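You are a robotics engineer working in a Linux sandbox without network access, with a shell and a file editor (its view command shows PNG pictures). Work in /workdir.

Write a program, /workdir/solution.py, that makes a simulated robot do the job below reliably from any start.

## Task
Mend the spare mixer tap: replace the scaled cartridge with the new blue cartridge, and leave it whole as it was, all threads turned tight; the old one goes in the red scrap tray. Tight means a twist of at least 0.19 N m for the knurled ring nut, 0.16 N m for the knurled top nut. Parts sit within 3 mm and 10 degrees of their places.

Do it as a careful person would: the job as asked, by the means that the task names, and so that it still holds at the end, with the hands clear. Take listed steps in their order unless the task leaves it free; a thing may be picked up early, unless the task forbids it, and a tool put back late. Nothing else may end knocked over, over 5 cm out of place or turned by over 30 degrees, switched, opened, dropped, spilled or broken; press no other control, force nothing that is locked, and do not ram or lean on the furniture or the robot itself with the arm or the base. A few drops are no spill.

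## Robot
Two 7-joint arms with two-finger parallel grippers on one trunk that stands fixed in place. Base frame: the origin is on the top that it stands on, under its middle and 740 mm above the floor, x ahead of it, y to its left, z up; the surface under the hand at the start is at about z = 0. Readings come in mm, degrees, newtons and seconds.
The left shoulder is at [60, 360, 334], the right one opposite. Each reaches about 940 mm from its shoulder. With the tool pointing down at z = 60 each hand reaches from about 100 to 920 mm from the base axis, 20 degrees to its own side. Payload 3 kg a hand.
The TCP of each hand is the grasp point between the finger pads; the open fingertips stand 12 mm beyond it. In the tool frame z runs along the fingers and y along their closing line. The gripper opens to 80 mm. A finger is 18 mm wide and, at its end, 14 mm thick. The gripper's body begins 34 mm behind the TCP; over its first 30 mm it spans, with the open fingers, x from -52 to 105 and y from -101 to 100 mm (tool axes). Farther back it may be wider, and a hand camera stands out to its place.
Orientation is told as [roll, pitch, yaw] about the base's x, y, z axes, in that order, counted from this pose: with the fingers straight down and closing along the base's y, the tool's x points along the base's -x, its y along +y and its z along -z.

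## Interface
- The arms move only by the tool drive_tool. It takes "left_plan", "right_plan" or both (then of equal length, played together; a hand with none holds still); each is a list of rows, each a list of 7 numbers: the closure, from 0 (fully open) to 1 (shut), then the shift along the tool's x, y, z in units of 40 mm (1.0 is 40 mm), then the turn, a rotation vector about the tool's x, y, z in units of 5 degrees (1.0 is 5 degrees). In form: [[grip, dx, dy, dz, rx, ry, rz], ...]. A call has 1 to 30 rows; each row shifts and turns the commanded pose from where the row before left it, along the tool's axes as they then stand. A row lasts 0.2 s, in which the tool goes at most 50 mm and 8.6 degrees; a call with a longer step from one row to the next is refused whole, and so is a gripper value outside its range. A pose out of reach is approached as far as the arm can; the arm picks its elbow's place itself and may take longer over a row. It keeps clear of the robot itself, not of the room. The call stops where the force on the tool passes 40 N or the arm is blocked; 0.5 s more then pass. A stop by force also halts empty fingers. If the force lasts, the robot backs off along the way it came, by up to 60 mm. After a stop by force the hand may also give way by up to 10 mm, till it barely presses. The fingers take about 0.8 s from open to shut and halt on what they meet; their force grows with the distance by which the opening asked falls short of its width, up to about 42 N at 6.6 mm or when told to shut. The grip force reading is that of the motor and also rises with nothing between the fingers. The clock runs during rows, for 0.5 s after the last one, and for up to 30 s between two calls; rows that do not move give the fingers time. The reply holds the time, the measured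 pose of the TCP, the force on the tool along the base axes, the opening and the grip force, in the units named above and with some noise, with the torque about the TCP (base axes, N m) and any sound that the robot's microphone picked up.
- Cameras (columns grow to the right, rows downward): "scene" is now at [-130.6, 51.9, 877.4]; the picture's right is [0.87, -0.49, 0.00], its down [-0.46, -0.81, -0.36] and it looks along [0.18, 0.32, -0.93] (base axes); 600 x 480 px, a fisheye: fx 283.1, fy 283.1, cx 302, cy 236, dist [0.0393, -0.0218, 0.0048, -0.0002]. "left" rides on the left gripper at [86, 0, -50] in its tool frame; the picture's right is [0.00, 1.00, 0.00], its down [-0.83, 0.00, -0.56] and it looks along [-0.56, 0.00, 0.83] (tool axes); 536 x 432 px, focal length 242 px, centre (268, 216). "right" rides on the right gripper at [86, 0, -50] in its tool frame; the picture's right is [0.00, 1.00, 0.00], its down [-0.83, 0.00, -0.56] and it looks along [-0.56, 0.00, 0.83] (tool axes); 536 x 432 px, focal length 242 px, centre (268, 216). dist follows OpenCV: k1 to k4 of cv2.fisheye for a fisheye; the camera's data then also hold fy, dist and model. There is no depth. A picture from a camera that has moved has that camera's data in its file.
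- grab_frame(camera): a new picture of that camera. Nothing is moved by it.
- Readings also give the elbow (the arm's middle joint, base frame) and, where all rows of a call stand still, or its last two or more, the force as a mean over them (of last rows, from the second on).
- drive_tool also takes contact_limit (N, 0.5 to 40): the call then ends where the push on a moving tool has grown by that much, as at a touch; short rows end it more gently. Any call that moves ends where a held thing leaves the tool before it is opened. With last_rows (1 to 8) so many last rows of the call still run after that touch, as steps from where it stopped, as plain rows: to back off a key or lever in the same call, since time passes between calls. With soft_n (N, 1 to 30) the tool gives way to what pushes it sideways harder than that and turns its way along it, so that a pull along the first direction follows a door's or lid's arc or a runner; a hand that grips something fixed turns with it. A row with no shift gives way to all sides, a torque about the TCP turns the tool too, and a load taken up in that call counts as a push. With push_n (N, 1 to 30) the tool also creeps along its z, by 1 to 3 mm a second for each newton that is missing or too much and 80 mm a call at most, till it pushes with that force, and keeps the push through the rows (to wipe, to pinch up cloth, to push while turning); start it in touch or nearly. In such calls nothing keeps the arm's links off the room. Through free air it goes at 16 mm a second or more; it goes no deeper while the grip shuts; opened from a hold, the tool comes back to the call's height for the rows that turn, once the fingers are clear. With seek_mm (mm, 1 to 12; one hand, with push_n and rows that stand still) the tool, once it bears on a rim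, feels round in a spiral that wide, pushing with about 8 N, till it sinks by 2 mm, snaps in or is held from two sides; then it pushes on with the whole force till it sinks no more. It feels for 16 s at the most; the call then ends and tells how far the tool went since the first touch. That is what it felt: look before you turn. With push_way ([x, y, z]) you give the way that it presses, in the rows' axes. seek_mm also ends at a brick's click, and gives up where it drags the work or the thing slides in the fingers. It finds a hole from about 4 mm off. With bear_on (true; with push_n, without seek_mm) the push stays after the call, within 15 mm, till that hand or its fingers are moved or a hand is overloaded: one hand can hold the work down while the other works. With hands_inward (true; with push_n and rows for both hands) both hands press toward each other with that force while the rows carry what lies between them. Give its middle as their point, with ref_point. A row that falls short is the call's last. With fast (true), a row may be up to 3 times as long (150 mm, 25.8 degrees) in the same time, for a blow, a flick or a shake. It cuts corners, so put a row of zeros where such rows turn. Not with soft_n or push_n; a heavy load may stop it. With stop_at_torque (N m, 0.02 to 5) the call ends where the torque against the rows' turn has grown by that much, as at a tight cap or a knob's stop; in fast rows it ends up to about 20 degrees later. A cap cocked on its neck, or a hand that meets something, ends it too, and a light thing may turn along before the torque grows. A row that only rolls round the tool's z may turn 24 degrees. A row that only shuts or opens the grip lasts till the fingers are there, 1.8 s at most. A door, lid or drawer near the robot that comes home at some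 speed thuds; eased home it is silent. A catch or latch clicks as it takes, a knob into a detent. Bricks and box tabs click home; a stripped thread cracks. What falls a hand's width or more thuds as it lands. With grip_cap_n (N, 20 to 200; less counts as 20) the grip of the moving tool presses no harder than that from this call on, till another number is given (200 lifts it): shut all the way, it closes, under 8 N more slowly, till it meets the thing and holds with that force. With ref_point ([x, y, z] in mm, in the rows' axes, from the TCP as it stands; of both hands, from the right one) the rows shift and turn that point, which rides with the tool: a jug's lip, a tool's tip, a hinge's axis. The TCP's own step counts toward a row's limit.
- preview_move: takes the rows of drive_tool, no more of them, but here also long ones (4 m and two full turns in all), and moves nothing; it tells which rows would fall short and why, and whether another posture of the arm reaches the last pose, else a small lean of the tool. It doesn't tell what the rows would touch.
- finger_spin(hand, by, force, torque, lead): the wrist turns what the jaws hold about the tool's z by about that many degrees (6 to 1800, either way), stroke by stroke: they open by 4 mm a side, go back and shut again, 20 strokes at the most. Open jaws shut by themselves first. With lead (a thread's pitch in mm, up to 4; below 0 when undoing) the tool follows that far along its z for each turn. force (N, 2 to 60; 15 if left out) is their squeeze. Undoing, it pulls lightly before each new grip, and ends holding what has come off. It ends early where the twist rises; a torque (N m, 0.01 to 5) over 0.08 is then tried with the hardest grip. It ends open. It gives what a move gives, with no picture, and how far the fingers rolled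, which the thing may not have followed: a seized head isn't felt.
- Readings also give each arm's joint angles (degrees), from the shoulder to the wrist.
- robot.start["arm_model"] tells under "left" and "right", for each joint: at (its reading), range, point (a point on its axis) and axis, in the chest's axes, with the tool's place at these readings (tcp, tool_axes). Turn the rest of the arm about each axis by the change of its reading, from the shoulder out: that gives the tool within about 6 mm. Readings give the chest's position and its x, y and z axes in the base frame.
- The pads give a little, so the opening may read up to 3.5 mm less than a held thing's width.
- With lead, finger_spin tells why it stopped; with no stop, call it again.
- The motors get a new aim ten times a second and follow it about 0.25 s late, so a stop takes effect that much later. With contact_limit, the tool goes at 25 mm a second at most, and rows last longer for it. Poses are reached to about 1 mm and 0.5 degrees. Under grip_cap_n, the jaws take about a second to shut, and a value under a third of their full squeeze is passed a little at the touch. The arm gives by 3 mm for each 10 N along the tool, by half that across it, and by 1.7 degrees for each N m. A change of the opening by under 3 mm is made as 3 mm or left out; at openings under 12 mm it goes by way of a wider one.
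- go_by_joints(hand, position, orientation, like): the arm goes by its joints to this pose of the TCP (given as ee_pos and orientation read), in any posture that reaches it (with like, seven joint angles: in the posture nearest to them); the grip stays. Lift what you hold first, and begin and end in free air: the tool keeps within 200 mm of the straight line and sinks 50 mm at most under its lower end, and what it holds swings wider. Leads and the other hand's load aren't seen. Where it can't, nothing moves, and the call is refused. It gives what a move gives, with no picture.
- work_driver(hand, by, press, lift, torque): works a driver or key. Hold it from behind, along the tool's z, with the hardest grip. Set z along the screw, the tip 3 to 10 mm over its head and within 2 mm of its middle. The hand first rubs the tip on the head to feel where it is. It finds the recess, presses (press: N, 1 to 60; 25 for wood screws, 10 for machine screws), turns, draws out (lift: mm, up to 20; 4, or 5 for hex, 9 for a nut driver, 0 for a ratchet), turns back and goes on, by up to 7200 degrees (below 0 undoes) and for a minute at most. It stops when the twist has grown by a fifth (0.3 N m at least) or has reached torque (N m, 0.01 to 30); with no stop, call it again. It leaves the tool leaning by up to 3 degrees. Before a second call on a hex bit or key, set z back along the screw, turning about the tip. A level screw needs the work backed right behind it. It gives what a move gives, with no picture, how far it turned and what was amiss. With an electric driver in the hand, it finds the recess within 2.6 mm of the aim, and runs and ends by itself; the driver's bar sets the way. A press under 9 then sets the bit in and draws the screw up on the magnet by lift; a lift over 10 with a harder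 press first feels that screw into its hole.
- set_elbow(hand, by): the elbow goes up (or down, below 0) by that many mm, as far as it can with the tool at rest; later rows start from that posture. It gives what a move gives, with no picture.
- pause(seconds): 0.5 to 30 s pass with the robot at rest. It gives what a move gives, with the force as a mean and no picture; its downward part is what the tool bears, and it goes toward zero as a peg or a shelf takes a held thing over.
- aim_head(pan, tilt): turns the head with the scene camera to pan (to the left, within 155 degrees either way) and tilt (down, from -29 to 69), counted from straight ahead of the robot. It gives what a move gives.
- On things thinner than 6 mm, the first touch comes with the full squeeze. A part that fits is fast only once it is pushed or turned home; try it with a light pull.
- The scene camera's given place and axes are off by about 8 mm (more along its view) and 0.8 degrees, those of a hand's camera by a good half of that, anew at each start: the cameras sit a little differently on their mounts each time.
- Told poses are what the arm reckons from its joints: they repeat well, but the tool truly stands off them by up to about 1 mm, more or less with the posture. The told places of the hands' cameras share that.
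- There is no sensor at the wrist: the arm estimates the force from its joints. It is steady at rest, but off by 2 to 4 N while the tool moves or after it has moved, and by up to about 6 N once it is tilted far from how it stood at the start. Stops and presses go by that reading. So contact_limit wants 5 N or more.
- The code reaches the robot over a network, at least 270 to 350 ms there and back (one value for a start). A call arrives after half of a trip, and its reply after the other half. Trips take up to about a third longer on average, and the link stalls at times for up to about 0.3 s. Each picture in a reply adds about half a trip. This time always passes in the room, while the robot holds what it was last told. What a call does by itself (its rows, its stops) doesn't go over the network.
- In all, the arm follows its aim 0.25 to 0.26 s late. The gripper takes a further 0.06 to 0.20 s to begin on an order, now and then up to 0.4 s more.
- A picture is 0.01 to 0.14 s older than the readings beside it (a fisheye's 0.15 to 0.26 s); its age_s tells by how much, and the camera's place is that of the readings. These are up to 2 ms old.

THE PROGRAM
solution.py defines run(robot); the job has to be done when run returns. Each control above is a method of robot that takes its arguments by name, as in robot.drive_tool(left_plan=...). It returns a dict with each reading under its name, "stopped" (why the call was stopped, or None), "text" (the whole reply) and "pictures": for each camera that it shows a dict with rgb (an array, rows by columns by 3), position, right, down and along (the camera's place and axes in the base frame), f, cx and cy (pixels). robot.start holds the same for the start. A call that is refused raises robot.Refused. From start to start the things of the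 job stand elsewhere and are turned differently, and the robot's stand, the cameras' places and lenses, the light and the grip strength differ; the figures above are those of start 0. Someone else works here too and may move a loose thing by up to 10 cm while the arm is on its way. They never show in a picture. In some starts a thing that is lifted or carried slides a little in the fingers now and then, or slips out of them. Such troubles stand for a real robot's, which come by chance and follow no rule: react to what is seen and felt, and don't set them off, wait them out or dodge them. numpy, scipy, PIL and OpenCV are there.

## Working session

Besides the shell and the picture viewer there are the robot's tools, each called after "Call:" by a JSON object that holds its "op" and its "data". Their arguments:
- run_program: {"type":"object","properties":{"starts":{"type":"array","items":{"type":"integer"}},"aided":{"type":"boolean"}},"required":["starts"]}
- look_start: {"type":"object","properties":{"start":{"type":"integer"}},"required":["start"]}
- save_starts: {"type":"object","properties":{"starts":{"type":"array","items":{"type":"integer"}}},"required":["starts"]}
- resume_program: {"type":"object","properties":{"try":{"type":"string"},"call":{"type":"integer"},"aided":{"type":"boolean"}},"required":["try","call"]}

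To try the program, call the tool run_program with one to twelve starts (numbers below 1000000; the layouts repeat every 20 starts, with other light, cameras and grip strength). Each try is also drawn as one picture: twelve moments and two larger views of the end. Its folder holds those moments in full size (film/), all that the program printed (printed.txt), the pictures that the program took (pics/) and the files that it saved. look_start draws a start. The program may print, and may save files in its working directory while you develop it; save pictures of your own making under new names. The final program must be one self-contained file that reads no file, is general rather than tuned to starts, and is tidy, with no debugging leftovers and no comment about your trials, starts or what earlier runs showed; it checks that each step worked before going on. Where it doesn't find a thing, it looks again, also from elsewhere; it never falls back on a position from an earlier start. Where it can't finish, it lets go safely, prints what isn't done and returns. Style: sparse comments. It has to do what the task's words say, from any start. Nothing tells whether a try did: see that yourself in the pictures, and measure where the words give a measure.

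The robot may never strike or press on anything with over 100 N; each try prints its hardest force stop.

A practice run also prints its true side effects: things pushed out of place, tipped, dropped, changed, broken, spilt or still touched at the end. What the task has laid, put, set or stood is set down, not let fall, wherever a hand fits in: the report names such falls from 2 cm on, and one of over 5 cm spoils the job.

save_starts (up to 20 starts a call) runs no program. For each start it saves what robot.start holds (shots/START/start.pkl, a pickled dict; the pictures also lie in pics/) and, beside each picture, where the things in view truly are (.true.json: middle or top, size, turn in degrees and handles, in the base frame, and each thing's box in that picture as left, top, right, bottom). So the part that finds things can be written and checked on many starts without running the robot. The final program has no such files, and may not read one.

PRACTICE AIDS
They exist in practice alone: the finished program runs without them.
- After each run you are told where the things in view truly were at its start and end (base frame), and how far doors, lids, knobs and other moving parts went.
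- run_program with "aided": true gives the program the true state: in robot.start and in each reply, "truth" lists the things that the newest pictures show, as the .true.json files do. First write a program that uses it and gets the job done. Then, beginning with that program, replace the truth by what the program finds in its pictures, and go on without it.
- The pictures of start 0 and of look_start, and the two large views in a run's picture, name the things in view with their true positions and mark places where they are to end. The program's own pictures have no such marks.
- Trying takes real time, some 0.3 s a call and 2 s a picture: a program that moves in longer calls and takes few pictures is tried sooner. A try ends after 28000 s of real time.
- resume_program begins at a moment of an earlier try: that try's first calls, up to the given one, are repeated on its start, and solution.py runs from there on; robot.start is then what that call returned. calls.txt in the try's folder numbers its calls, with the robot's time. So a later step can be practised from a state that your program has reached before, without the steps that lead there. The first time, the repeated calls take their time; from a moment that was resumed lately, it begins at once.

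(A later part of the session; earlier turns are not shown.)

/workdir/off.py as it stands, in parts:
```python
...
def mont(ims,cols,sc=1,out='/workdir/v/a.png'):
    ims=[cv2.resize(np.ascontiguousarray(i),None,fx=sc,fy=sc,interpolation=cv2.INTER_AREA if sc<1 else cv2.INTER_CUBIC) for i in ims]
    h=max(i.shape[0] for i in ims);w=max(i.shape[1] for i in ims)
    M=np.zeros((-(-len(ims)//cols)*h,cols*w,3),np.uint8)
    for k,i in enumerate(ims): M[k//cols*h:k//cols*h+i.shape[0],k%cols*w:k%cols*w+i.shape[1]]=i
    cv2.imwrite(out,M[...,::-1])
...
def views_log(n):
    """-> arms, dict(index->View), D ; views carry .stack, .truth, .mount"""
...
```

Call:
{"op": "run_program", "data": {"starts": [1007,1033,1027,1042,1040,1038,1021,1025,1026,1029,1031,1032], "aided": true}}

```text
start 1007: the program ran to its end; ended at 1022 s after 587 calls; force stops 0; side effects: none; picture: runs/050_start1007/film.png
truly, at the start (base frame, mm): blue cartridge middle [384.0, 281.0, 36.0], turned 162.0 degrees; loose chrome lever middle [282.0, 385.0, 125.0], turned -90.0 degrees; chrome dome middle [282.0, 345.0, 103.0], turned -90.0 degrees; knurled top nut middle [282.0, 345.0, 141.0], turned -90.0 degrees; tap leaflet middle [560.0, 505.0, 133.0], turned -81.0 degrees; vent tube middle [462.0, 83.0, 51.0], turned 90.0 degrees; vent tube middle [462.0, 145.0, 51.0], turned 90.0 degrees; vent tube middle [462.0, 207.0, 51.0], turned 90.0 degrees; vent stand middle [462.0, 145.0, 23.0], turned -90.0 degrees; yellow baby bottle middle [357.0, 117.0, 55.0], turned -50.0 degrees; baby bottle leaflet middle [631.0, -105.0, 133.0], turned -90.0 degrees; green baby bottle middle [357.0, 200.0, 55.0], turned -70.0 degrees; bottle holder middle [357.0, -105.0, 16.0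], turned -90.0 degrees; teat middle [247.0, 51.0, 19.0], turned 90.0 degrees; green hood middle [247.0, -27.0, 23.0], turned 90.0 degrees; yellow hood middle [247.0, 207.0, 23.0], turned 90.0 degrees
truly, at the end (base frame, mm): loose chrome lever middle [282.0, 384.0, 125.0], turned -91.0 degrees; chrome dome middle [282.0, 345.0, 103.0], turned -87.0 degrees; knurled top nut middle [282.0, 345.0, 141.0], turned 126.0 degrees; scaled cartridge middle [206.0, 567.0, 40.0], turned -18.0 degrees; red scrap tray middle [208.0, 570.0, 13.0], turned 87.0 degrees; coffee pot ring middle [172.0, 910.0, 6.0], turned 90.0 degrees; pan support middle [347.0, 900.0, 22.0], turned -70.0 degrees; baby bottle leaflet middle [631.0, -105.0, 133.0], turned -90.0 degrees; pink baby bottle middle [357.0, -330.0, 55.0], turned -90.0 degrees; tap leaflet middle [560.0, 505.0, 133.0], turned -81.0 degrees; bottle holder middle [357.0, -105.0, 16.0], turned -90.0 degrees; vent tube middle [462.0, 83.0, 51.0], turned 90.0 degrees
The tap is mended.

start 1033: the program ran to its end; ended at 1081 s after 579 calls; force stops 0; side effects: none; picture: runs/050_start1033/film.png
truly, at the start (base frame, mm): loose chrome lever middle [282.0, 385.0, 125.0], turned -90.0 degrees; chrome dome middle [282.0, 345.0, 103.0], turned -90.0 degrees; knurled top nut middle [282.0, 345.0, 141.0], turned -90.0 degrees; mend scrap top [282.0, 585.0, 4.0], turned -90.0 degrees; vent tube middle [462.0, 83.0, 51.0], turned 90.0 degrees; vent tube middle [462.0, 145.0, 51.0], turned 90.0 degrees; vent tube middle [462.0, 207.0, 51.0], turned 90.0 degrees; tap leaflet middle [512.0, 494.0, 133.0], turned -75.0 degrees; baby bottle leaflet middle [631.0, -105.0, 133.0], turned -90.0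 degrees; vent stand middle [462.0, 145.0, 23.0], turned -90.0 degrees; yellow baby bottle middle [357.0, 117.0, 55.0], turned -50.0 degrees; green baby bottle middle [357.0, 200.0, 55.0], turned -70.0 degrees; bottle holder middle [357.0, -105.0, 16.0], turned -90.0 degrees; red scrap tray middle [282.0, 585.0, 13.0], turned -90.0 degrees
truly, at the end (base frame, mm): loose chrome lever middle [282.0, 384.0, 125.0], turned -90.0 degrees; chrome dome middle [282.0, 345.0, 103.0], turned -89.0 degrees; knurled top nut middle [282.0, 345.0, 141.0], turned 123.0 degrees; scaled cartridge middle [282.0, 588.0, 40.0], turned -37.0 degrees; red scrap tray middle [282.0, 585.0, 13.0], turned -90.0 degrees; coffee pot ring middle [172.0, 910.0, 6.0], turned 90.0 degrees; pan support middle [347.0, 900.0, 22.0], turned -70.0 degrees; tap leaflet middle [512.0, 494.0, 133.0], turned -75.0 degrees; baby bottle leaflet middle [631.0, -105.0, 133.0], turned -90.0 degrees; pink baby bottle middle [357.0, -330.0, 55.0], turned -90.0 degrees; bottle holder middle [357.0, -105.0, 16.0], turned -90.0 degrees; vent tube middle [462.0, 83.0, 51.0], turned 90.0 degrees
The tap is mended.

start 1027: the program ran to its end; ended at 1355 s after 803 calls; force stops 0; side effects: none; picture: runs/050_start1027/film.png
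truly, at the start (base frame, mm): blue cartridge middle [384.0, 281.0, 36.0], turned 162.0 degrees; loose chrome lever middle [282.0, 385.0, 125.0], turned -90.0 degrees; chrome dome middle [282.0, 345.0, 103.0], turned -90.0 degrees; knurled top nut middle [282.0, 345.0, 141.0], turned -90.0 degrees; vent tube middle [462.0, 83.0, 51.0], turned 90.0 degrees; vent tube middle [462.0, 145.0, 51.0], turned 90.0 degrees; vent tube middle [462.0, 207.0, 51.0], turned 90.0 degrees; baby bottle leaflet middle [631.0, -105.0, 133.0], turned -90.0 degrees; vent stand middle [462.0, 145.0, 23.0], turned -90.0 degrees; yellow baby bottle middle [357.0, 117.0, 55.0], turned -50.0 degrees; green baby bottle middle [357.0, 200.0, 55.0], turned -70.0 degrees; tap leaflet middle [560.0, 505.0, 133.0], turned -81.0 degrees; red scrap tray middle [208.0, 570.0, 13.0], turned 87.0 degrees; bottle holder middle [357.0, -105.0, 16.0], turned -90.0 degrees
truly, at the end (base frame, mm): loose chrome lever middle [282.0, 384.0, 125.0], turned -91.0 degrees; chrome dome middle [282.0, 345.0, 103.0], turned -89.0 degrees; knurled top nut middle [282.0, 345.0, 141.0], turned 128.0 degrees; scaled cartridge middle [208.0, 567.0, 40.0], turned -20.0 degrees; red scrap tray middle [208.0, 570.0, 13.0], turned 87.0 degrees; coffee pot ring middle [172.0, 910.0, 6.0], turned 90.0 degrees; pan support middle [347.0, 900.0, 22.0], turned -70.0 degrees; baby bottle leaflet middle [631.0, -105.0, 133.0], turned -90.0 degrees; tap leaflet middle [560.0, 505.0, 133.0], turned -81.0 degrees; pink baby bottle middle [357.0, -330.0, 55.0], turned -90.0 degrees; bottle holder middle [357.0, -105.0, 16.0], turned -90.0 degrees; vent tube middle [462.0, 83.0, 51.0], turned 90.0 degrees
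The tap is mended.

start 1042: the program ran to its end; ended at 1228 s after 686 calls; force stops 0; side effects: none; picture: runs/050_start1042/film.png
truly, at the start (base frame, mm): loose chrome lever middle [282.0, 385.0, 125.0], turned -90.0 degrees; chrome dome middle [282.0, 345.0, 103.0], turned -90.0 degrees; knurled top nut middle [282.0, 345.0, 141.0], turned -90.0 degrees; mend scrap top [282.0, 585.0, 4.0], turned -90.0 degrees; vent tube middle [462.0, 83.0, 51.0], turned 90.0 degrees; baby bottle leaflet middle [631.0, -105.0, 133.0], turned -90.0 degrees; vent tube middle [462.0, 145.0, 51.0], turned 90.0 degrees; vent tube middle [462.0, 207.0, 51.0], turned 90.0 degrees; vent stand middle [462.0, 145.0, 23.0], turned -90.0 degrees; yellow baby bottle middle [357.0, 117.0, 55.0], turned -50.0 degrees; tap leaflet middle [628.0, 493.0, 133.0], turned -90.0 degrees; green baby bottle middle [357.0, 200.0, 55.0], turned -70.0 degrees; bottle holder middle [357.0, -105.0, 16.0], turned -90.0 degrees; red scrap tray middle [282.0, 585.0, 13.0], turned -90.0 degrees
truly, at the end (base frame, mm): loose chrome lever middle [282.0, 384.0, 125.0], turned -90.0 degrees; chrome dome middle [282.0, 345.0, 103.0], turned -92.0 degrees; knurled top nut middle [282.0, 345.0, 141.0], turned 127.0 degrees; scaled cartridge middle [281.0, 583.0, 40.0], turned -38.0 degrees; red scrap tray middle [282.0, 585.0, 13.0], turned -90.0 degrees; coffee pot ring middle [172.0, 910.0, 6.0], turned 90.0 degrees; pan support middle [347.0, 900.0, 22.0], turned -70.0 degrees; baby bottle leaflet middle [631.0, -105.0, 133.0], turned -90.0 degrees; pink baby bottle middle [357.0, -330.0, 55.0], turned -90.0 degrees; bottle holder middle [357.0, -105.0, 16.0], turned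 -90.0 degrees; vent tube middle [462.0, 83.0, 51.0], turned 90.0 degrees; tap leaflet middle [628.0, 493.0, 133.0], turned -90.0 degrees
The tap is mended.

start 1040: the program ran to its end; ended at 1058 s after 640 calls; force stops 0; side effects: none; picture: runs/050_start1040/film.png
truly, at the start (base frame, mm): blue cartridge middle [309.0, 180.0, 36.0], turned 177.0 degrees; loose chrome lever middle [232.0, 35.0, 125.0], turned -90.0 degrees; chrome dome middle [232.0, -5.0, 103.0], turned -90.0 degrees; knurled top nut middle [232.0, -5.0, 141.0], turned -90.0 degrees; mend scrap top [88.0, 142.0, 4.0], turned 17.0 degrees; tap leaflet middle [520.0, 120.0, 133.0], turned -94.0 degrees; vent tube middle [412.0, -143.0, 51.0], turned 90.0 degrees; vent tube middle [412.0, -205.0, 51.0], turned 90.0 degrees; vent tube middle [412.0, -267.0, 51.0], turned 90.0 degrees; vent stand middle [412.0, -205.0, 23.0], turned -90.0 degrees; green baby bottle middle [307.0, -150.0, 55.0], turned -70.0 degrees; yellow baby bottle middle [307.0, -233.0, 55.0], turned -50.0 degrees
truly, at the end (base frame, mm): loose chrome lever middle [230.0, 34.0, 125.0], turned -87.0 degrees; chrome dome middle [232.0, -5.0, 103.0], turned -98.0 degrees; knurled top nut middle [232.0, -5.0, 141.0], turned 113.0 degrees; scaled cartridge middle [88.0, 140.0, 40.0], turned -50.0 degrees; mend scrap top [88.0, 142.0, 4.0], turned 17.0 degrees; red scrap tray middle [88.0, 142.0, 13.0], turned 17.0 degrees; yellow hood middle [197.0, -143.0, 23.0], turned 90.0 degrees; tap leaflet middle [520.0, 120.0, 133.0], turned -94.0 degrees
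The tap is mended.

start 1038: the program ran to its end; ended at 871 s after 524 calls; force stops 1, the hardest at 40 N; side effects: none; picture: runs/050_start1038/film.png
truly, at the start (base frame, mm): blue cartridge middle [228.0, 262.0, 36.0], turned -125.0 degrees; loose chrome lever middle [232.0, 35.0, 125.0], turned -90.0 degrees; chrome dome middle [232.0, -5.0, 103.0], turned -90.0 degrees; knurled top nut middle [232.0, -5.0, 141.0], turned -90.0 degrees; mend scrap top [212.0, 157.0, 4.0], turned -4.0 degrees; tap leaflet middle [562.0, 29.0, 133.0], turned -88.0 degrees; vent tube middle [412.0, -143.0, 51.0], turned 90.0 degrees; vent tube middle [412.0, -205.0, 51.0], turned 90.0 degrees; vent tube middle [412.0, -267.0, 51.0], turned 90.0 degrees; vent stand middle [412.0, -205.0, 23.0], turned -90.0 degrees; green baby bottle middle [307.0, -150.0, 55.0], turned -70.0 degrees; red scrap tray middle [212.0, 157.0, 13.0], turned -4.0 degrees; pan support middle [297.0, 550.0, 22.0], turned -70.0 degrees; yellow baby bottle middle [307.0, -233.0, 55.0], turned -50.0 degrees
truly, at the end (base frame, mm): loose chrome lever middle [232.0, 34.0, 125.0], turned -90.0 degrees; chrome dome middle [232.0, -5.0, 103.0], turned -90.0 degrees; knurled top nut middle [232.0, -5.0, 141.0], turned 129.0 degrees; scaled cartridge middle [186.0, 173.0, 40.0], turned -48.0 degrees; mend scrap top [212.0, 157.0, 4.0], turned -4.0 degrees; red scrap tray middle [212.0, 157.0, 13.0], turned -4.0 degrees; tap leaflet middle [562.0, 29.0, 133.0], turned -88.0 degrees; pan support middle [297.0, 550.0, 22.0], turned -70.0 degrees; green baby bottle middle [307.0, -150.0, 55.0], turned -70.0 degrees; yellow hood middle [197.0, -143.0, 23.0], turned 90.0 degrees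; coffee pot ring middle [122.0, 560.0, 6.0], turned 90.0 degrees; vent tube middle [412.0, -143.0, 51.0], turned 90.0 degrees
The tap is mended.

start 1021: the program ran to its end; ended at 911 s after 518 calls; force stops 0; side effects: none; picture: runs/050_start1021/film.png
truly, at the start (base frame, mm): blue cartridge middle [155.0, 164.0, 36.0], turned 70.0 degrees; loose chrome lever middle [282.0, 85.0, 125.0], turned -90.0 degrees; chrome dome middle [282.0, 45.0, 103.0], turned -90.0 degrees; knurled top nut middle [282.0, 45.0, 141.0], turned -90.0 degrees; mend scrap top [282.0, 285.0, 4.0], turned -90.0 degrees; vent tube middle [462.0, -93.0, 51.0], turned 90.0 degrees; vent tube middle [462.0, -155.0, 51.0], turned 90.0 degrees; vent tube middle [462.0, -217.0, 51.0], turned 90.0 degrees; pan support middle [347.0, 600.0, 22.0], turned -70.0 degrees; green baby bottle middle [357.0, -100.0, 55.0], turned -70.0 degrees; tap leaflet middle [529.0, 230.0, 133.0], turned -97.0 degrees; vent stand middle [462.0, -155.0, 23.0], turned -90.0 degrees; yellow baby bottle middle [357.0, -183.0, 55.0], turned -50.0 degrees
truly, at the end (base frame, mm): loose chrome lever middle [283.0, 84.0, 125.0], turned -91.0 degrees; chrome dome middle [282.0, 45.0, 103.0], turned -103.0 degrees; knurled top nut middle [282.0, 45.0, 141.0], turned 129.0 degrees; scaled cartridge middle [279.0, 282.0, 40.0], turned -84.0 degrees; mend scrap top [282.0, 285.0, 4.0], turned -90.0 degrees; tap leaflet middle [529.0, 230.0, 133.0], turned -97.0 degrees; red scrap tray middle [282.0, 285.0, 13.0], turned -90.0 degrees; pan support middle [347.0, 600.0, 22.0], turned -70.0 degrees; vent tube middle [462.0, -93.0, 51.0], turned 90.0 degrees; green baby bottle middle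 [357.0, -100.0, 55.0], turned -70.0 degrees; yellow hood middle [247.0, -93.0, 23.0], turned 90.0 degrees; coffee pot ring middle [172.0, 610.0, 6.0], turned 90.0 degrees
The tap is mended.

start 1025: the program ran to its end; ended at 882 s after 544 calls; force stops 0; side effects: none; picture: runs/050_start1025/film.png
truly, at the start (base frame, mm): blue cartridge middle [366.0, 163.0, 36.0], turned 161.0 degrees; loose chrome lever middle [282.0, 85.0, 125.0], turned -90.0 degrees; chrome dome middle [282.0, 45.0, 103.0], turned -90.0 degrees; knurled top nut middle [282.0, 45.0, 141.0], turned -90.0 degrees; mend scrap top [217.0, 238.0, 4.0], turned -173.0 degrees; vent tube middle [462.0, -93.0, 51.0], turned 90.0 degrees; vent tube middle [462.0, -155.0, 51.0], turned 90.0 degrees; vent tube middle [462.0, -217.0, 51.0], turned 90.0 degrees; green baby bottle middle [357.0, -100.0, 55.0], turned -70.0 degrees; vent stand middle [462.0, -155.0, 23.0], turned -90.0 degrees; yellow baby bottle middle [357.0, -183.0, 55.0], turned -50.0 degrees; tap leaflet middle [612.0, 176.0, 133.0], turned -86.0 degrees; yellow hood middle [247.0, -93.0, 23.0], turned 90.0 degrees; pink collar middle [247.0, -171.0, 10.0], turned 90.0 degrees; red scrap tray middle [217.0, 238.0, 13.0], turned -173.0 degrees
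truly, at the end (base frame, mm): loose chrome lever middle [282.0, 84.0, 125.0], turned -91.0 degrees; chrome dome middle [282.0, 45.0, 103.0], turned -90.0 degrees; knurled top nut middle [282.0, 45.0, 141.0], turned 127.0 degrees; scaled cartridge middle [216.0, 238.0, 40.0], turned -51.0 degrees; mend scrap top [217.0, 238.0, 4.0], turned -173.0 degrees; red scrap tray middle [217.0, 238.0, 13.0], turned -173.0 degrees; tap leaflet middle [612.0, 176.0, 133.0], turned -86.0 degrees; pan support middle [347.0, 600.0, 22.0], turned -70.0 degrees; coffee pot ring middle [172.0, 610.0, 6.0], turned 90.0 degrees; yellow hood middle [247.0, -93.0, 23.0], turned 90.0 degrees; green baby bottle middle [357.0, -100.0, 55.0], turned -70.0 degrees; vent tube middle [462.0, -93.0, 51.0], turned 90.0 degrees
The tap is mended.

start 1026: the program ran to its end; ended at 274 s after 175 calls; force stops 0; side effects: none; picture: runs/050_start1026/film.png
truly, at the start (base frame, mm): blue cartridge middle [180.0, 105.0, 36.0], turned -81.0 degrees; loose chrome lever middle [282.0, 85.0, 125.0], turned -90.0 degrees; chrome dome middle [282.0, 45.0, 103.0], turned -90.0 degrees; knurled top nut middle [282.0, 45.0, 141.0], turned -90.0 degrees; mend scrap top [282.0, 285.0, 4.0], turned -90.0 degrees; vent tube middle [462.0, -93.0, 51.0], turned 90.0 degrees; vent tube middle [462.0, -155.0, 51.0], turned 90.0 degrees; tap leaflet middle [613.0, 240.0, 133.0], turned -93.0 degrees; vent tube middle [462.0, -217.0, 51.0], turned 90.0 degrees; red scrap tray middle [282.0, 285.0, 13.0], turned -90.0 degrees; pan support middle [347.0, 600.0, 22.0], turned -70.0 degrees; vent stand middle [462.0, -155.0, 23.0], turned -90.0 degrees
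truly, at the end (base frame, mm): blue cartridge middle [180.0, 105.0, 36.0], turned -81.0 degrees; loose chrome lever middle [282.0, 85.0, 125.0], turned -90.0 degrees; chrome dome middle [282.0, 45.0, 103.0], turned -90.0 degrees; knurled top nut middle [282.0, 45.0, 141.0], turned -90.0 degrees; mend scrap top [282.0, 285.0, 4.0], turned -90.0 degrees; green baby bottle middle [357.0, -100.0, 55.0], turned -70.0 degrees; yellow hood middle [247.0, -93.0, 23.0], turned 90.0 degrees; vent tube middle [462.0, -93.0, 51.0], turned 90.0 degrees; yellow baby bottle middle [357.0, -183.0, 55.0], turned -50.0 degrees; vent tube middle [462.0, -155.0, 51.0], turned 90.0 degrees; pink collar middle [247.0, -171.0, 10.0], turned 90.0 degrees; red scrap tray middle [282.0, 285.0, 13.0], turned -90.0 degrees; vent stand middle [462.0, -155.0, 23.0], turned -90.0 degrees; vent tube middle [462.0, -217.0, 51.0], turned 90.0 degrees; teat middle [247.0, -249.0, 19.0], turned 90.0 degrees; tap leaflet middle [613.0, 240.0, 133.0], turned -93.0 degrees
Stopped: the tap was not found. Not done: finding the things of the job; choosing places for the parts; feeling the tap; taking off the top nut; taking off the lever; taking off the dome; taking off the ring nut; taking out the old cartridge; standing dropped parts up; fitting the new cartridge; fitting the ring nut; fitting the dome; fitting the lever; fitting the top nut; setting the lever straight; seeing the old cartridge into the tray

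start 1029: the program ran to its end; ended at 972 s after 552 calls; force stops 0; side effects: none; picture: runs/050_start1029/film.png
truly, at the start (base frame, mm): blue cartridge middle [140.0, 72.0, 36.0], turned -87.0 degrees; loose chrome lever middle [282.0, 85.0, 125.0], turned -90.0 degrees; chrome dome middle [282.0, 45.0, 103.0], turned -90.0 degrees; knurled top nut middle [282.0, 45.0, 141.0], turned -90.0 degrees; mend scrap top [282.0, 285.0, 4.0], turned -90.0 degrees; vent tube middle [462.0, -93.0, 51.0], turned 90.0 degrees; vent tube middle [462.0, -155.0, 51.0], turned 90.0 degrees; vent tube middle [462.0, -217.0, 51.0], turned 90.0 degrees; vent stand middle [462.0, -155.0, 23.0], turned -90.0 degrees; tap leaflet middle [567.0, 177.0, 133.0], turned -105.0 degrees; green baby bottle middle [357.0, -100.0, 55.0], turned -70.0 degrees; yellow baby bottle middle [357.0, -183.0, 55.0], turned -50.0 degrees; pan support middle [347.0, 600.0, 22.0], turned -70.0 degrees; baby bottle leaflet middle [631.0, -405.0, 133.0], turned -90.0 degrees; yellow hood middle [247.0, -93.0, 23.0], turned 90.0 degrees; red scrap tray middle [282.0, 285.0, 13.0], turned -90.0 degrees
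truly, at the end (base frame, mm): loose chrome lever middle [282.0, 84.0, 125.0], turned -90.0 degrees; knurled ring nut middle [282.0, 45.0, 100.0], turned -173.0 degrees; chrome dome middle [282.0, 45.0, 103.0], turned -90.0 degrees; knurled top nut middle [282.0, 45.0, 141.0], turned 128.0 degrees; scaled cartridge middle [280.0, 286.0, 40.0], turned -82.0 degrees; mend scrap top [282.0, 285.0, 4.0], turned -90.0 degrees; red scrap tray middle [282.0, 285.0, 13.0], turned -90.0 degrees; tap leaflet middle [567.0, 177.0, 133.0], turned -105.0 degrees; pan support middle [347.0, 600.0, 22.0], turned -70.0 degrees; vent tube middle [462.0, -93.0, 51.0], turned 90.0 degrees; green baby bottle middle [357.0, -100.0, 55.0], turned -70.0 degrees; yellow hood middle [247.0, -93.0, 23.0], turned 90.0 degrees
The tap is mended.

start 1031: the program ran to its end; ended at 981 s after 592 calls; force stops 0; side effects: none; picture: runs/050_start1031/film.png
truly, at the start (base frame, mm): blue cartridge middle [164.0, 231.0, 36.0], turned 19.0 degrees; loose chrome lever middle [282.0, 85.0, 125.0], turned -90.0 degrees; chrome dome middle [282.0, 45.0, 103.0], turned -90.0 degrees; knurled top nut middle [282.0, 45.0, 141.0], turned -90.0 degrees; mend scrap top [282.0, 285.0, 4.0], turned -90.0 degrees; tap leaflet middle [625.0, 74.0, 133.0], turned -90.0 degrees; vent tube middle [462.0, -93.0, 51.0], turned 90.0 degrees; vent tube middle [462.0, -155.0, 51.0], turned 90.0 degrees; vent tube middle [462.0, -217.0, 51.0], turned 90.0 degrees; green baby bottle middle [357.0, -100.0, 55.0], turned -70.0 degrees; vent stand middle [462.0, -155.0, 23.0], turned -90.0 degrees; pan support middle [347.0, 600.0, 22.0], turned -70.0 degrees; yellow baby bottle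 middle [357.0, -183.0, 55.0], turned -50.0 degrees; red scrap tray middle [282.0, 285.0, 13.0], turned -90.0 degrees; yellow hood middle [247.0, -93.0, 23.0], turned 90.0 degrees
truly, at the end (base frame, mm): loose chrome lever middle [284.0, 84.0, 125.0], turned -92.0 degrees; chrome dome middle [282.0, 45.0, 103.0], turned -90.0 degrees; knurled top nut middle [282.0, 45.0, 141.0], turned 122.0 degrees; scaled cartridge middle [280.0, 282.0, 40.0], turned -83.0 degrees; mend scrap top [282.0, 285.0, 4.0], turned -90.0 degrees; red scrap tray middle [282.0, 285.0, 13.0], turned -90.0 degrees; tap leaflet middle [625.0, 74.0, 133.0], turned -90.0 degrees; pan support middle [347.0, 600.0, 22.0], turned -70.0 degrees; vent tube middle [462.0, -93.0, 51.0], turned 90.0 degrees; green baby bottle middle [357.0, -100.0, 55.0], turned -70.0 degrees; yellow hood middle [247.0, -93.0, 23.0], turned 90.0 degrees; coffee pot ring middle [172.0, 610.0, 6.0], turned 90.0 degrees
The tap is mended.

start 1032: the program ran to its end; ended at 959 s after 557 calls; force stops 0; side effects: none; picture: runs/050_start1032/film.png
truly, at the start (base frame, mm): blue cartridge middle [126.0, 199.0, 36.0], turned -144.0 degrees; loose chrome lever middle [282.0, 85.0, 125.0], turned -90.0 degrees; chrome dome middle [282.0, 45.0, 103.0], turned -90.0 degrees; knurled top nut middle [282.0, 45.0, 141.0], turned -90.0 degrees; mend scrap top [254.0, 230.0, 4.0], turned 167.0 degrees; tap leaflet middle [609.0, 141.0, 133.0], turned -93.0 degrees; vent tube middle [462.0, -93.0, 51.0], turned 90.0 degrees; vent tube middle [462.0, -155.0, 51.0], turned 90.0 degrees; vent tube middle [462.0, -217.0, 51.0], turned 90.0 degrees; vent stand middle [462.0, -155.0, 23.0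], turned -90.0 degrees; green baby bottle middle [357.0, -100.0, 55.0], turned -70.0 degrees; pan support middle [347.0, 600.0, 22.0], turned -70.0 degrees
truly, at the end (base frame, mm): scaled cartridge middle [254.0, 228.0, 40.0], turned -27.0 degrees; red scrap tray middle [254.0, 230.0, 13.0], turned 167.0 degrees; yellow hood middle [247.0, -93.0, 23.0], turned 90.0 degrees; coffee pot ring middle [172.0, 610.0, 6.0], turned 90.0 degrees; pan support middle [347.0, 600.0, 22.0], turned -70.0 degrees; green baby bottle middle [357.0, -100.0, 55.0], turned -70.0 degrees
The tap is mended.
```

```bash
cd /workdir; cat runs/050_start1026/notes.txt; python nts.py 050 130 | grep -v " lower \| seek " | head -90
cat > t52.py <<'EOF'
from off import *
A,V,D=views_log('050_start1026')
ks=sorted(V); print(ks,[np.round(a.mount,1) for a in A.values()])
mont([V[k].rgb for k in ks[14:18]+[ks[0],ks[10]]],3,0.85)
EOF
python t52.py
```

```text
44 wood 0.36
63 wood 0.38
82 wood 0.39
107 wood 0.39
133 wood 0.39
159 wood 0.39
== 50_start1007
  165 carry dome r at[180.4 49.6 82.3] lean0 w50.4 inhand[-0.2 0.7 13.3] tilt0 
  167 down dome 4.7
  225 hold old cartridge l at[282. 345.2 120. ] lean30 w24.9 inhand[-6.1 -0.3 11.5] tilt0 
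  279 carry new cartridge r at[281.7 345.7 162.1] lean30 w24.6 inhand[-9.2 0.9 13.3] tilt0 
  286 go True 
  295 standing new cartridge 6.6
  T 3 3 3 3
== 50_start1021
  111 carry top nut r at[179.6 40.6 74.9] lean0 w22.4 inhand[-1.3 0.7 9.9] tilt0 
  113 down top nut 3.5
  T 3 3 3 2
== 50_start1025
  278 spy ring nut v1 -0.36p0e[ -24.6 -106.9] -0.50p0e[-37.5 -79. ] moved98 tilt0
  292 spy ring nut v2 1.61p0e[-0.3 0.6] -0.17p0e[ -83.8 -196.8] -0.18p0e[ -83.9 -210.3] moved98 tilt0
  T 3 3 3 3
== 50_start1026
  T 
== 50_start1027
  241 hold old cartridge l at[282.4 344.8 120.4] lean30 w24.8 inhand[-5.9 0. 12.1] tilt0 
  294 dropped new cartridge r at[372.2 287.3 133.3] lean30 w0.0 inhand[-48.4 -0.4 84.4] tilt0 
  347 dropped new cartridge r at[364.4 293.3 134.1] lean15 w0.0 inhand[-29.3 1.3 93.7] tilt0 
  359 spy new cartridge v1 1.73p0e[-0.2 0.7] moved4 tilt0
  387 choice new cartridge 0 [20 15 10 5] None
  393 draw_out new cartridge ((62, 9.5, 0), (20, 15, 10, 5), (np.float64(306.5), 0, 0, 16), (array([360., 290., 62.]), np.int64(285)
  407 hold new cartridge l at[358.9 295.3 62.6] lean-0 w11.5 inhand[-0.2 0.7 26.6] tilt0 
  438 choice new cartridge 0 [20 15 10 5] None
  444 draw_out new cartridge ((62, 9.5, 0), (20, 15, 10, 5), (np.float64(307.0), 0, 0, 16), (array([410., 280., 62.]), np.int64(255)
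  458 hold new cartridge l at[360.1 288.3 61.2] lean-0 w8.2 inhand[-0.5 0.7 25.2] tilt0 
  526 spy ring nut v1 -0.38p0e[56.2 13.1] -0.44p0e[54. -4.3] -0.50p0e[85.7 -6.9] moved71 tilt0
  538 spy ring nut v2 1.24p0e[-0.3 1.2] -0.23p0e[26.4 93.6] -0.26p0e[ 26.9 107.9] moved71 tilt0
  549 choice ring nut 0 [20 15 10 5] None
  550 choice ring nut 0 [ 0 -5 -10] (np.float64(258.3), -30, 0, 8)
  T 3 3 2 3
== 50_start1029
  282 spy ring nut v1 -0.34p0e[-69.6 -71.5] -0.35p0e[-69.5 -58.1] -0.49p0e[-39.7 -61.7] moved87 tilt0
  294 spy ring nut v2 1.59p0e[0.3 0.8] -0.08p0e[-124.1 -26.3] -0.12p0e[-122.7 -99.1] moved87 tilt0
  T 3 3 3 3
== 50_start1031
  139 carry lever r at[409.7 41.1 74.6] lean0 w37.2 inhand[-0.7 -0.5 12.6] tilt9 
  270 standing new cartridge 6.6
  419 spy top nut v2 1.17p0e[-0.4 -0.3] 0.53p0e[-110.9 -99.1] 0.47p0e[-119.7 -99.3] moved67 tilt0
  452 dropped top nut r at[440.1 207.8 44.1] lean0 w0.0 inhand[ 0.3 3.4 36.1] tilt0 
  T 3 3 3 3
== 50_start1032
  256 hold new cartridge r at[126.1 199.2 49.1] lean-0 w25.0 inhand[ 1.5 -0.5 13.1] tilt0 
  362 spy dome v2 1.19p0e[-1. 1.5] 0.34p0e[170.4 23.4] 0.33p0e[140.7 21.9] moved71 tilt0
  T 3 3 3 3
== 50_start1033
  233 hold old cartridge l at[282.6 345.6 120.3] lean30 w24.8 inhand[-6.6 -0.7 11.6] tilt0 
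  275 hold new cartridge l at[123.4 560.8 48.8] lean30 w24.8 inhand[-7.5 -0.5 10.4] tilt0 
  329 go False right hand out of reach, approached as far as the arm can: row 6 (row 6: the arm would meet the other arm; short by 3
  480 hold top nut r at[191.4 30.3 14.2] lean0 w23.0 inhand[-1.4 0.3 6.2] tilt0 
  T 3 3 1 2 2
== 50_start1038
  227 tray v1 shift19 err[-8.5 13.3] 0.49 0.27
  238 tray v2 shift17 err[-0.3 -1.2] 0.59 0.55
  T 3 3 3 3
== 50_start1040
  194 hold ring nut r at[231. -6.1 128.4] lean-0 w45.6 inhand[1.5 0.2 6.4] tilt0 
  202 carry ring nut r at[360.7 210.2 75.3] lean0 w45.1 inhand[-0.3 -0.2 7.3] tilt0 
  225 tray v1 shift6 err[-3.1 1.9] 0.46 0.24
  290 dropped ring nut r at[334.5 167.7 109. ] lean-0 w0.0 inhand[-20.7 26.9 101.2] tilt0 
  297 spy ring nut v1 1.57p0e[-1.7 -0.5] 1.42p180e[-1.4 -0.3] 0.52p0e[ -8.7 -95.9] moved36 tilt0
  334 hold ring nut r at[356.3 192.2 14.9] lean0 w46.1 inhand[-1.7 -0.4 6.9] tilt0 
  428 spy lever v1 0.02p0e[ 45.9 -43.4] 0.02p0e[ 68.1 -35.6] 0.01p0e[ 45.9 -65.4] moved79 tilt0
  442 spy lever v2 0.94p0e[-1.7 -0.2] 0.49p0e[-15.3 -35.8] 0.45p0e[-30.5 -78.5] moved79 tilt0
  485 carry lever r at[232. -5.5 171.9] lean30 w37.0 inhand[-5.8 -0.6 9.2] tilt2 
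  532 carry top nut r at[231.8 -5.2 168.3] lean0 w22.3 inhand[-1.1 0.7 10.3] tilt1 
  T 3 3 3 3
== 50_start1042
  240 hold old cartridge l at[282.2 345.1 119.7] lean30 w24.8 inhand[-6.5 0.9 10.9] tilt0 
  280 hold new cartridge l at[160.4 576.8 48.8] lean30 w24.8 inhand[-7. 0.8 10.8] tilt0 
  337 spy ring nut v2 1.53p0e[0.8 0.2] -0.14p0e[-147.5 -81. ] -0.17p0e[-147.6 13.7] moved91 tilt0
  353 choice ring nut 0 [20 15 10 5] None
  357 draw_out ring nut ((14.5, 45.7, 6), (20, 15, 10, 5), (np.float64(190.8996140879946), 30, 0, 16), None)
  364 draw_out ring nut ((14.5, 45.7, -6), (20, 15, 10, 5), (np.float64(3.399614087994597), -15, 0, 16), (array([400. , 340. , 15.68
  376 hold ring nut l at[460.1 382.9 16.4] lean-15 w45.7 inhand[-3.6 0.8 9.6] tilt0 
  389 carry ring nut l at[399.5 339.6 76.6] lean-15 w45.7 inhand[-3.4 -1.5 10.8] tilt0 
  T 3 3 3 3
[2, 5, 8, 11, 14, 17, 20, 23, 26, 29, 34, 37, 40, 43, 47, 50, 53, 56, 59, 62, 66, 69, 72, 75, 78, 81, 85, 88, 91, 94, 103, 106, 112, 115, 118, 121, 129, 132, 139, 142, 145, 148, 155, 158, 164, 167, 170, 173] [array([-2.3, -1.8,  1.6,  0. , -0.1, -0.1]), array([ 0. , -2.5,  9.3,  0.1,  0.2,  0.5])]
```

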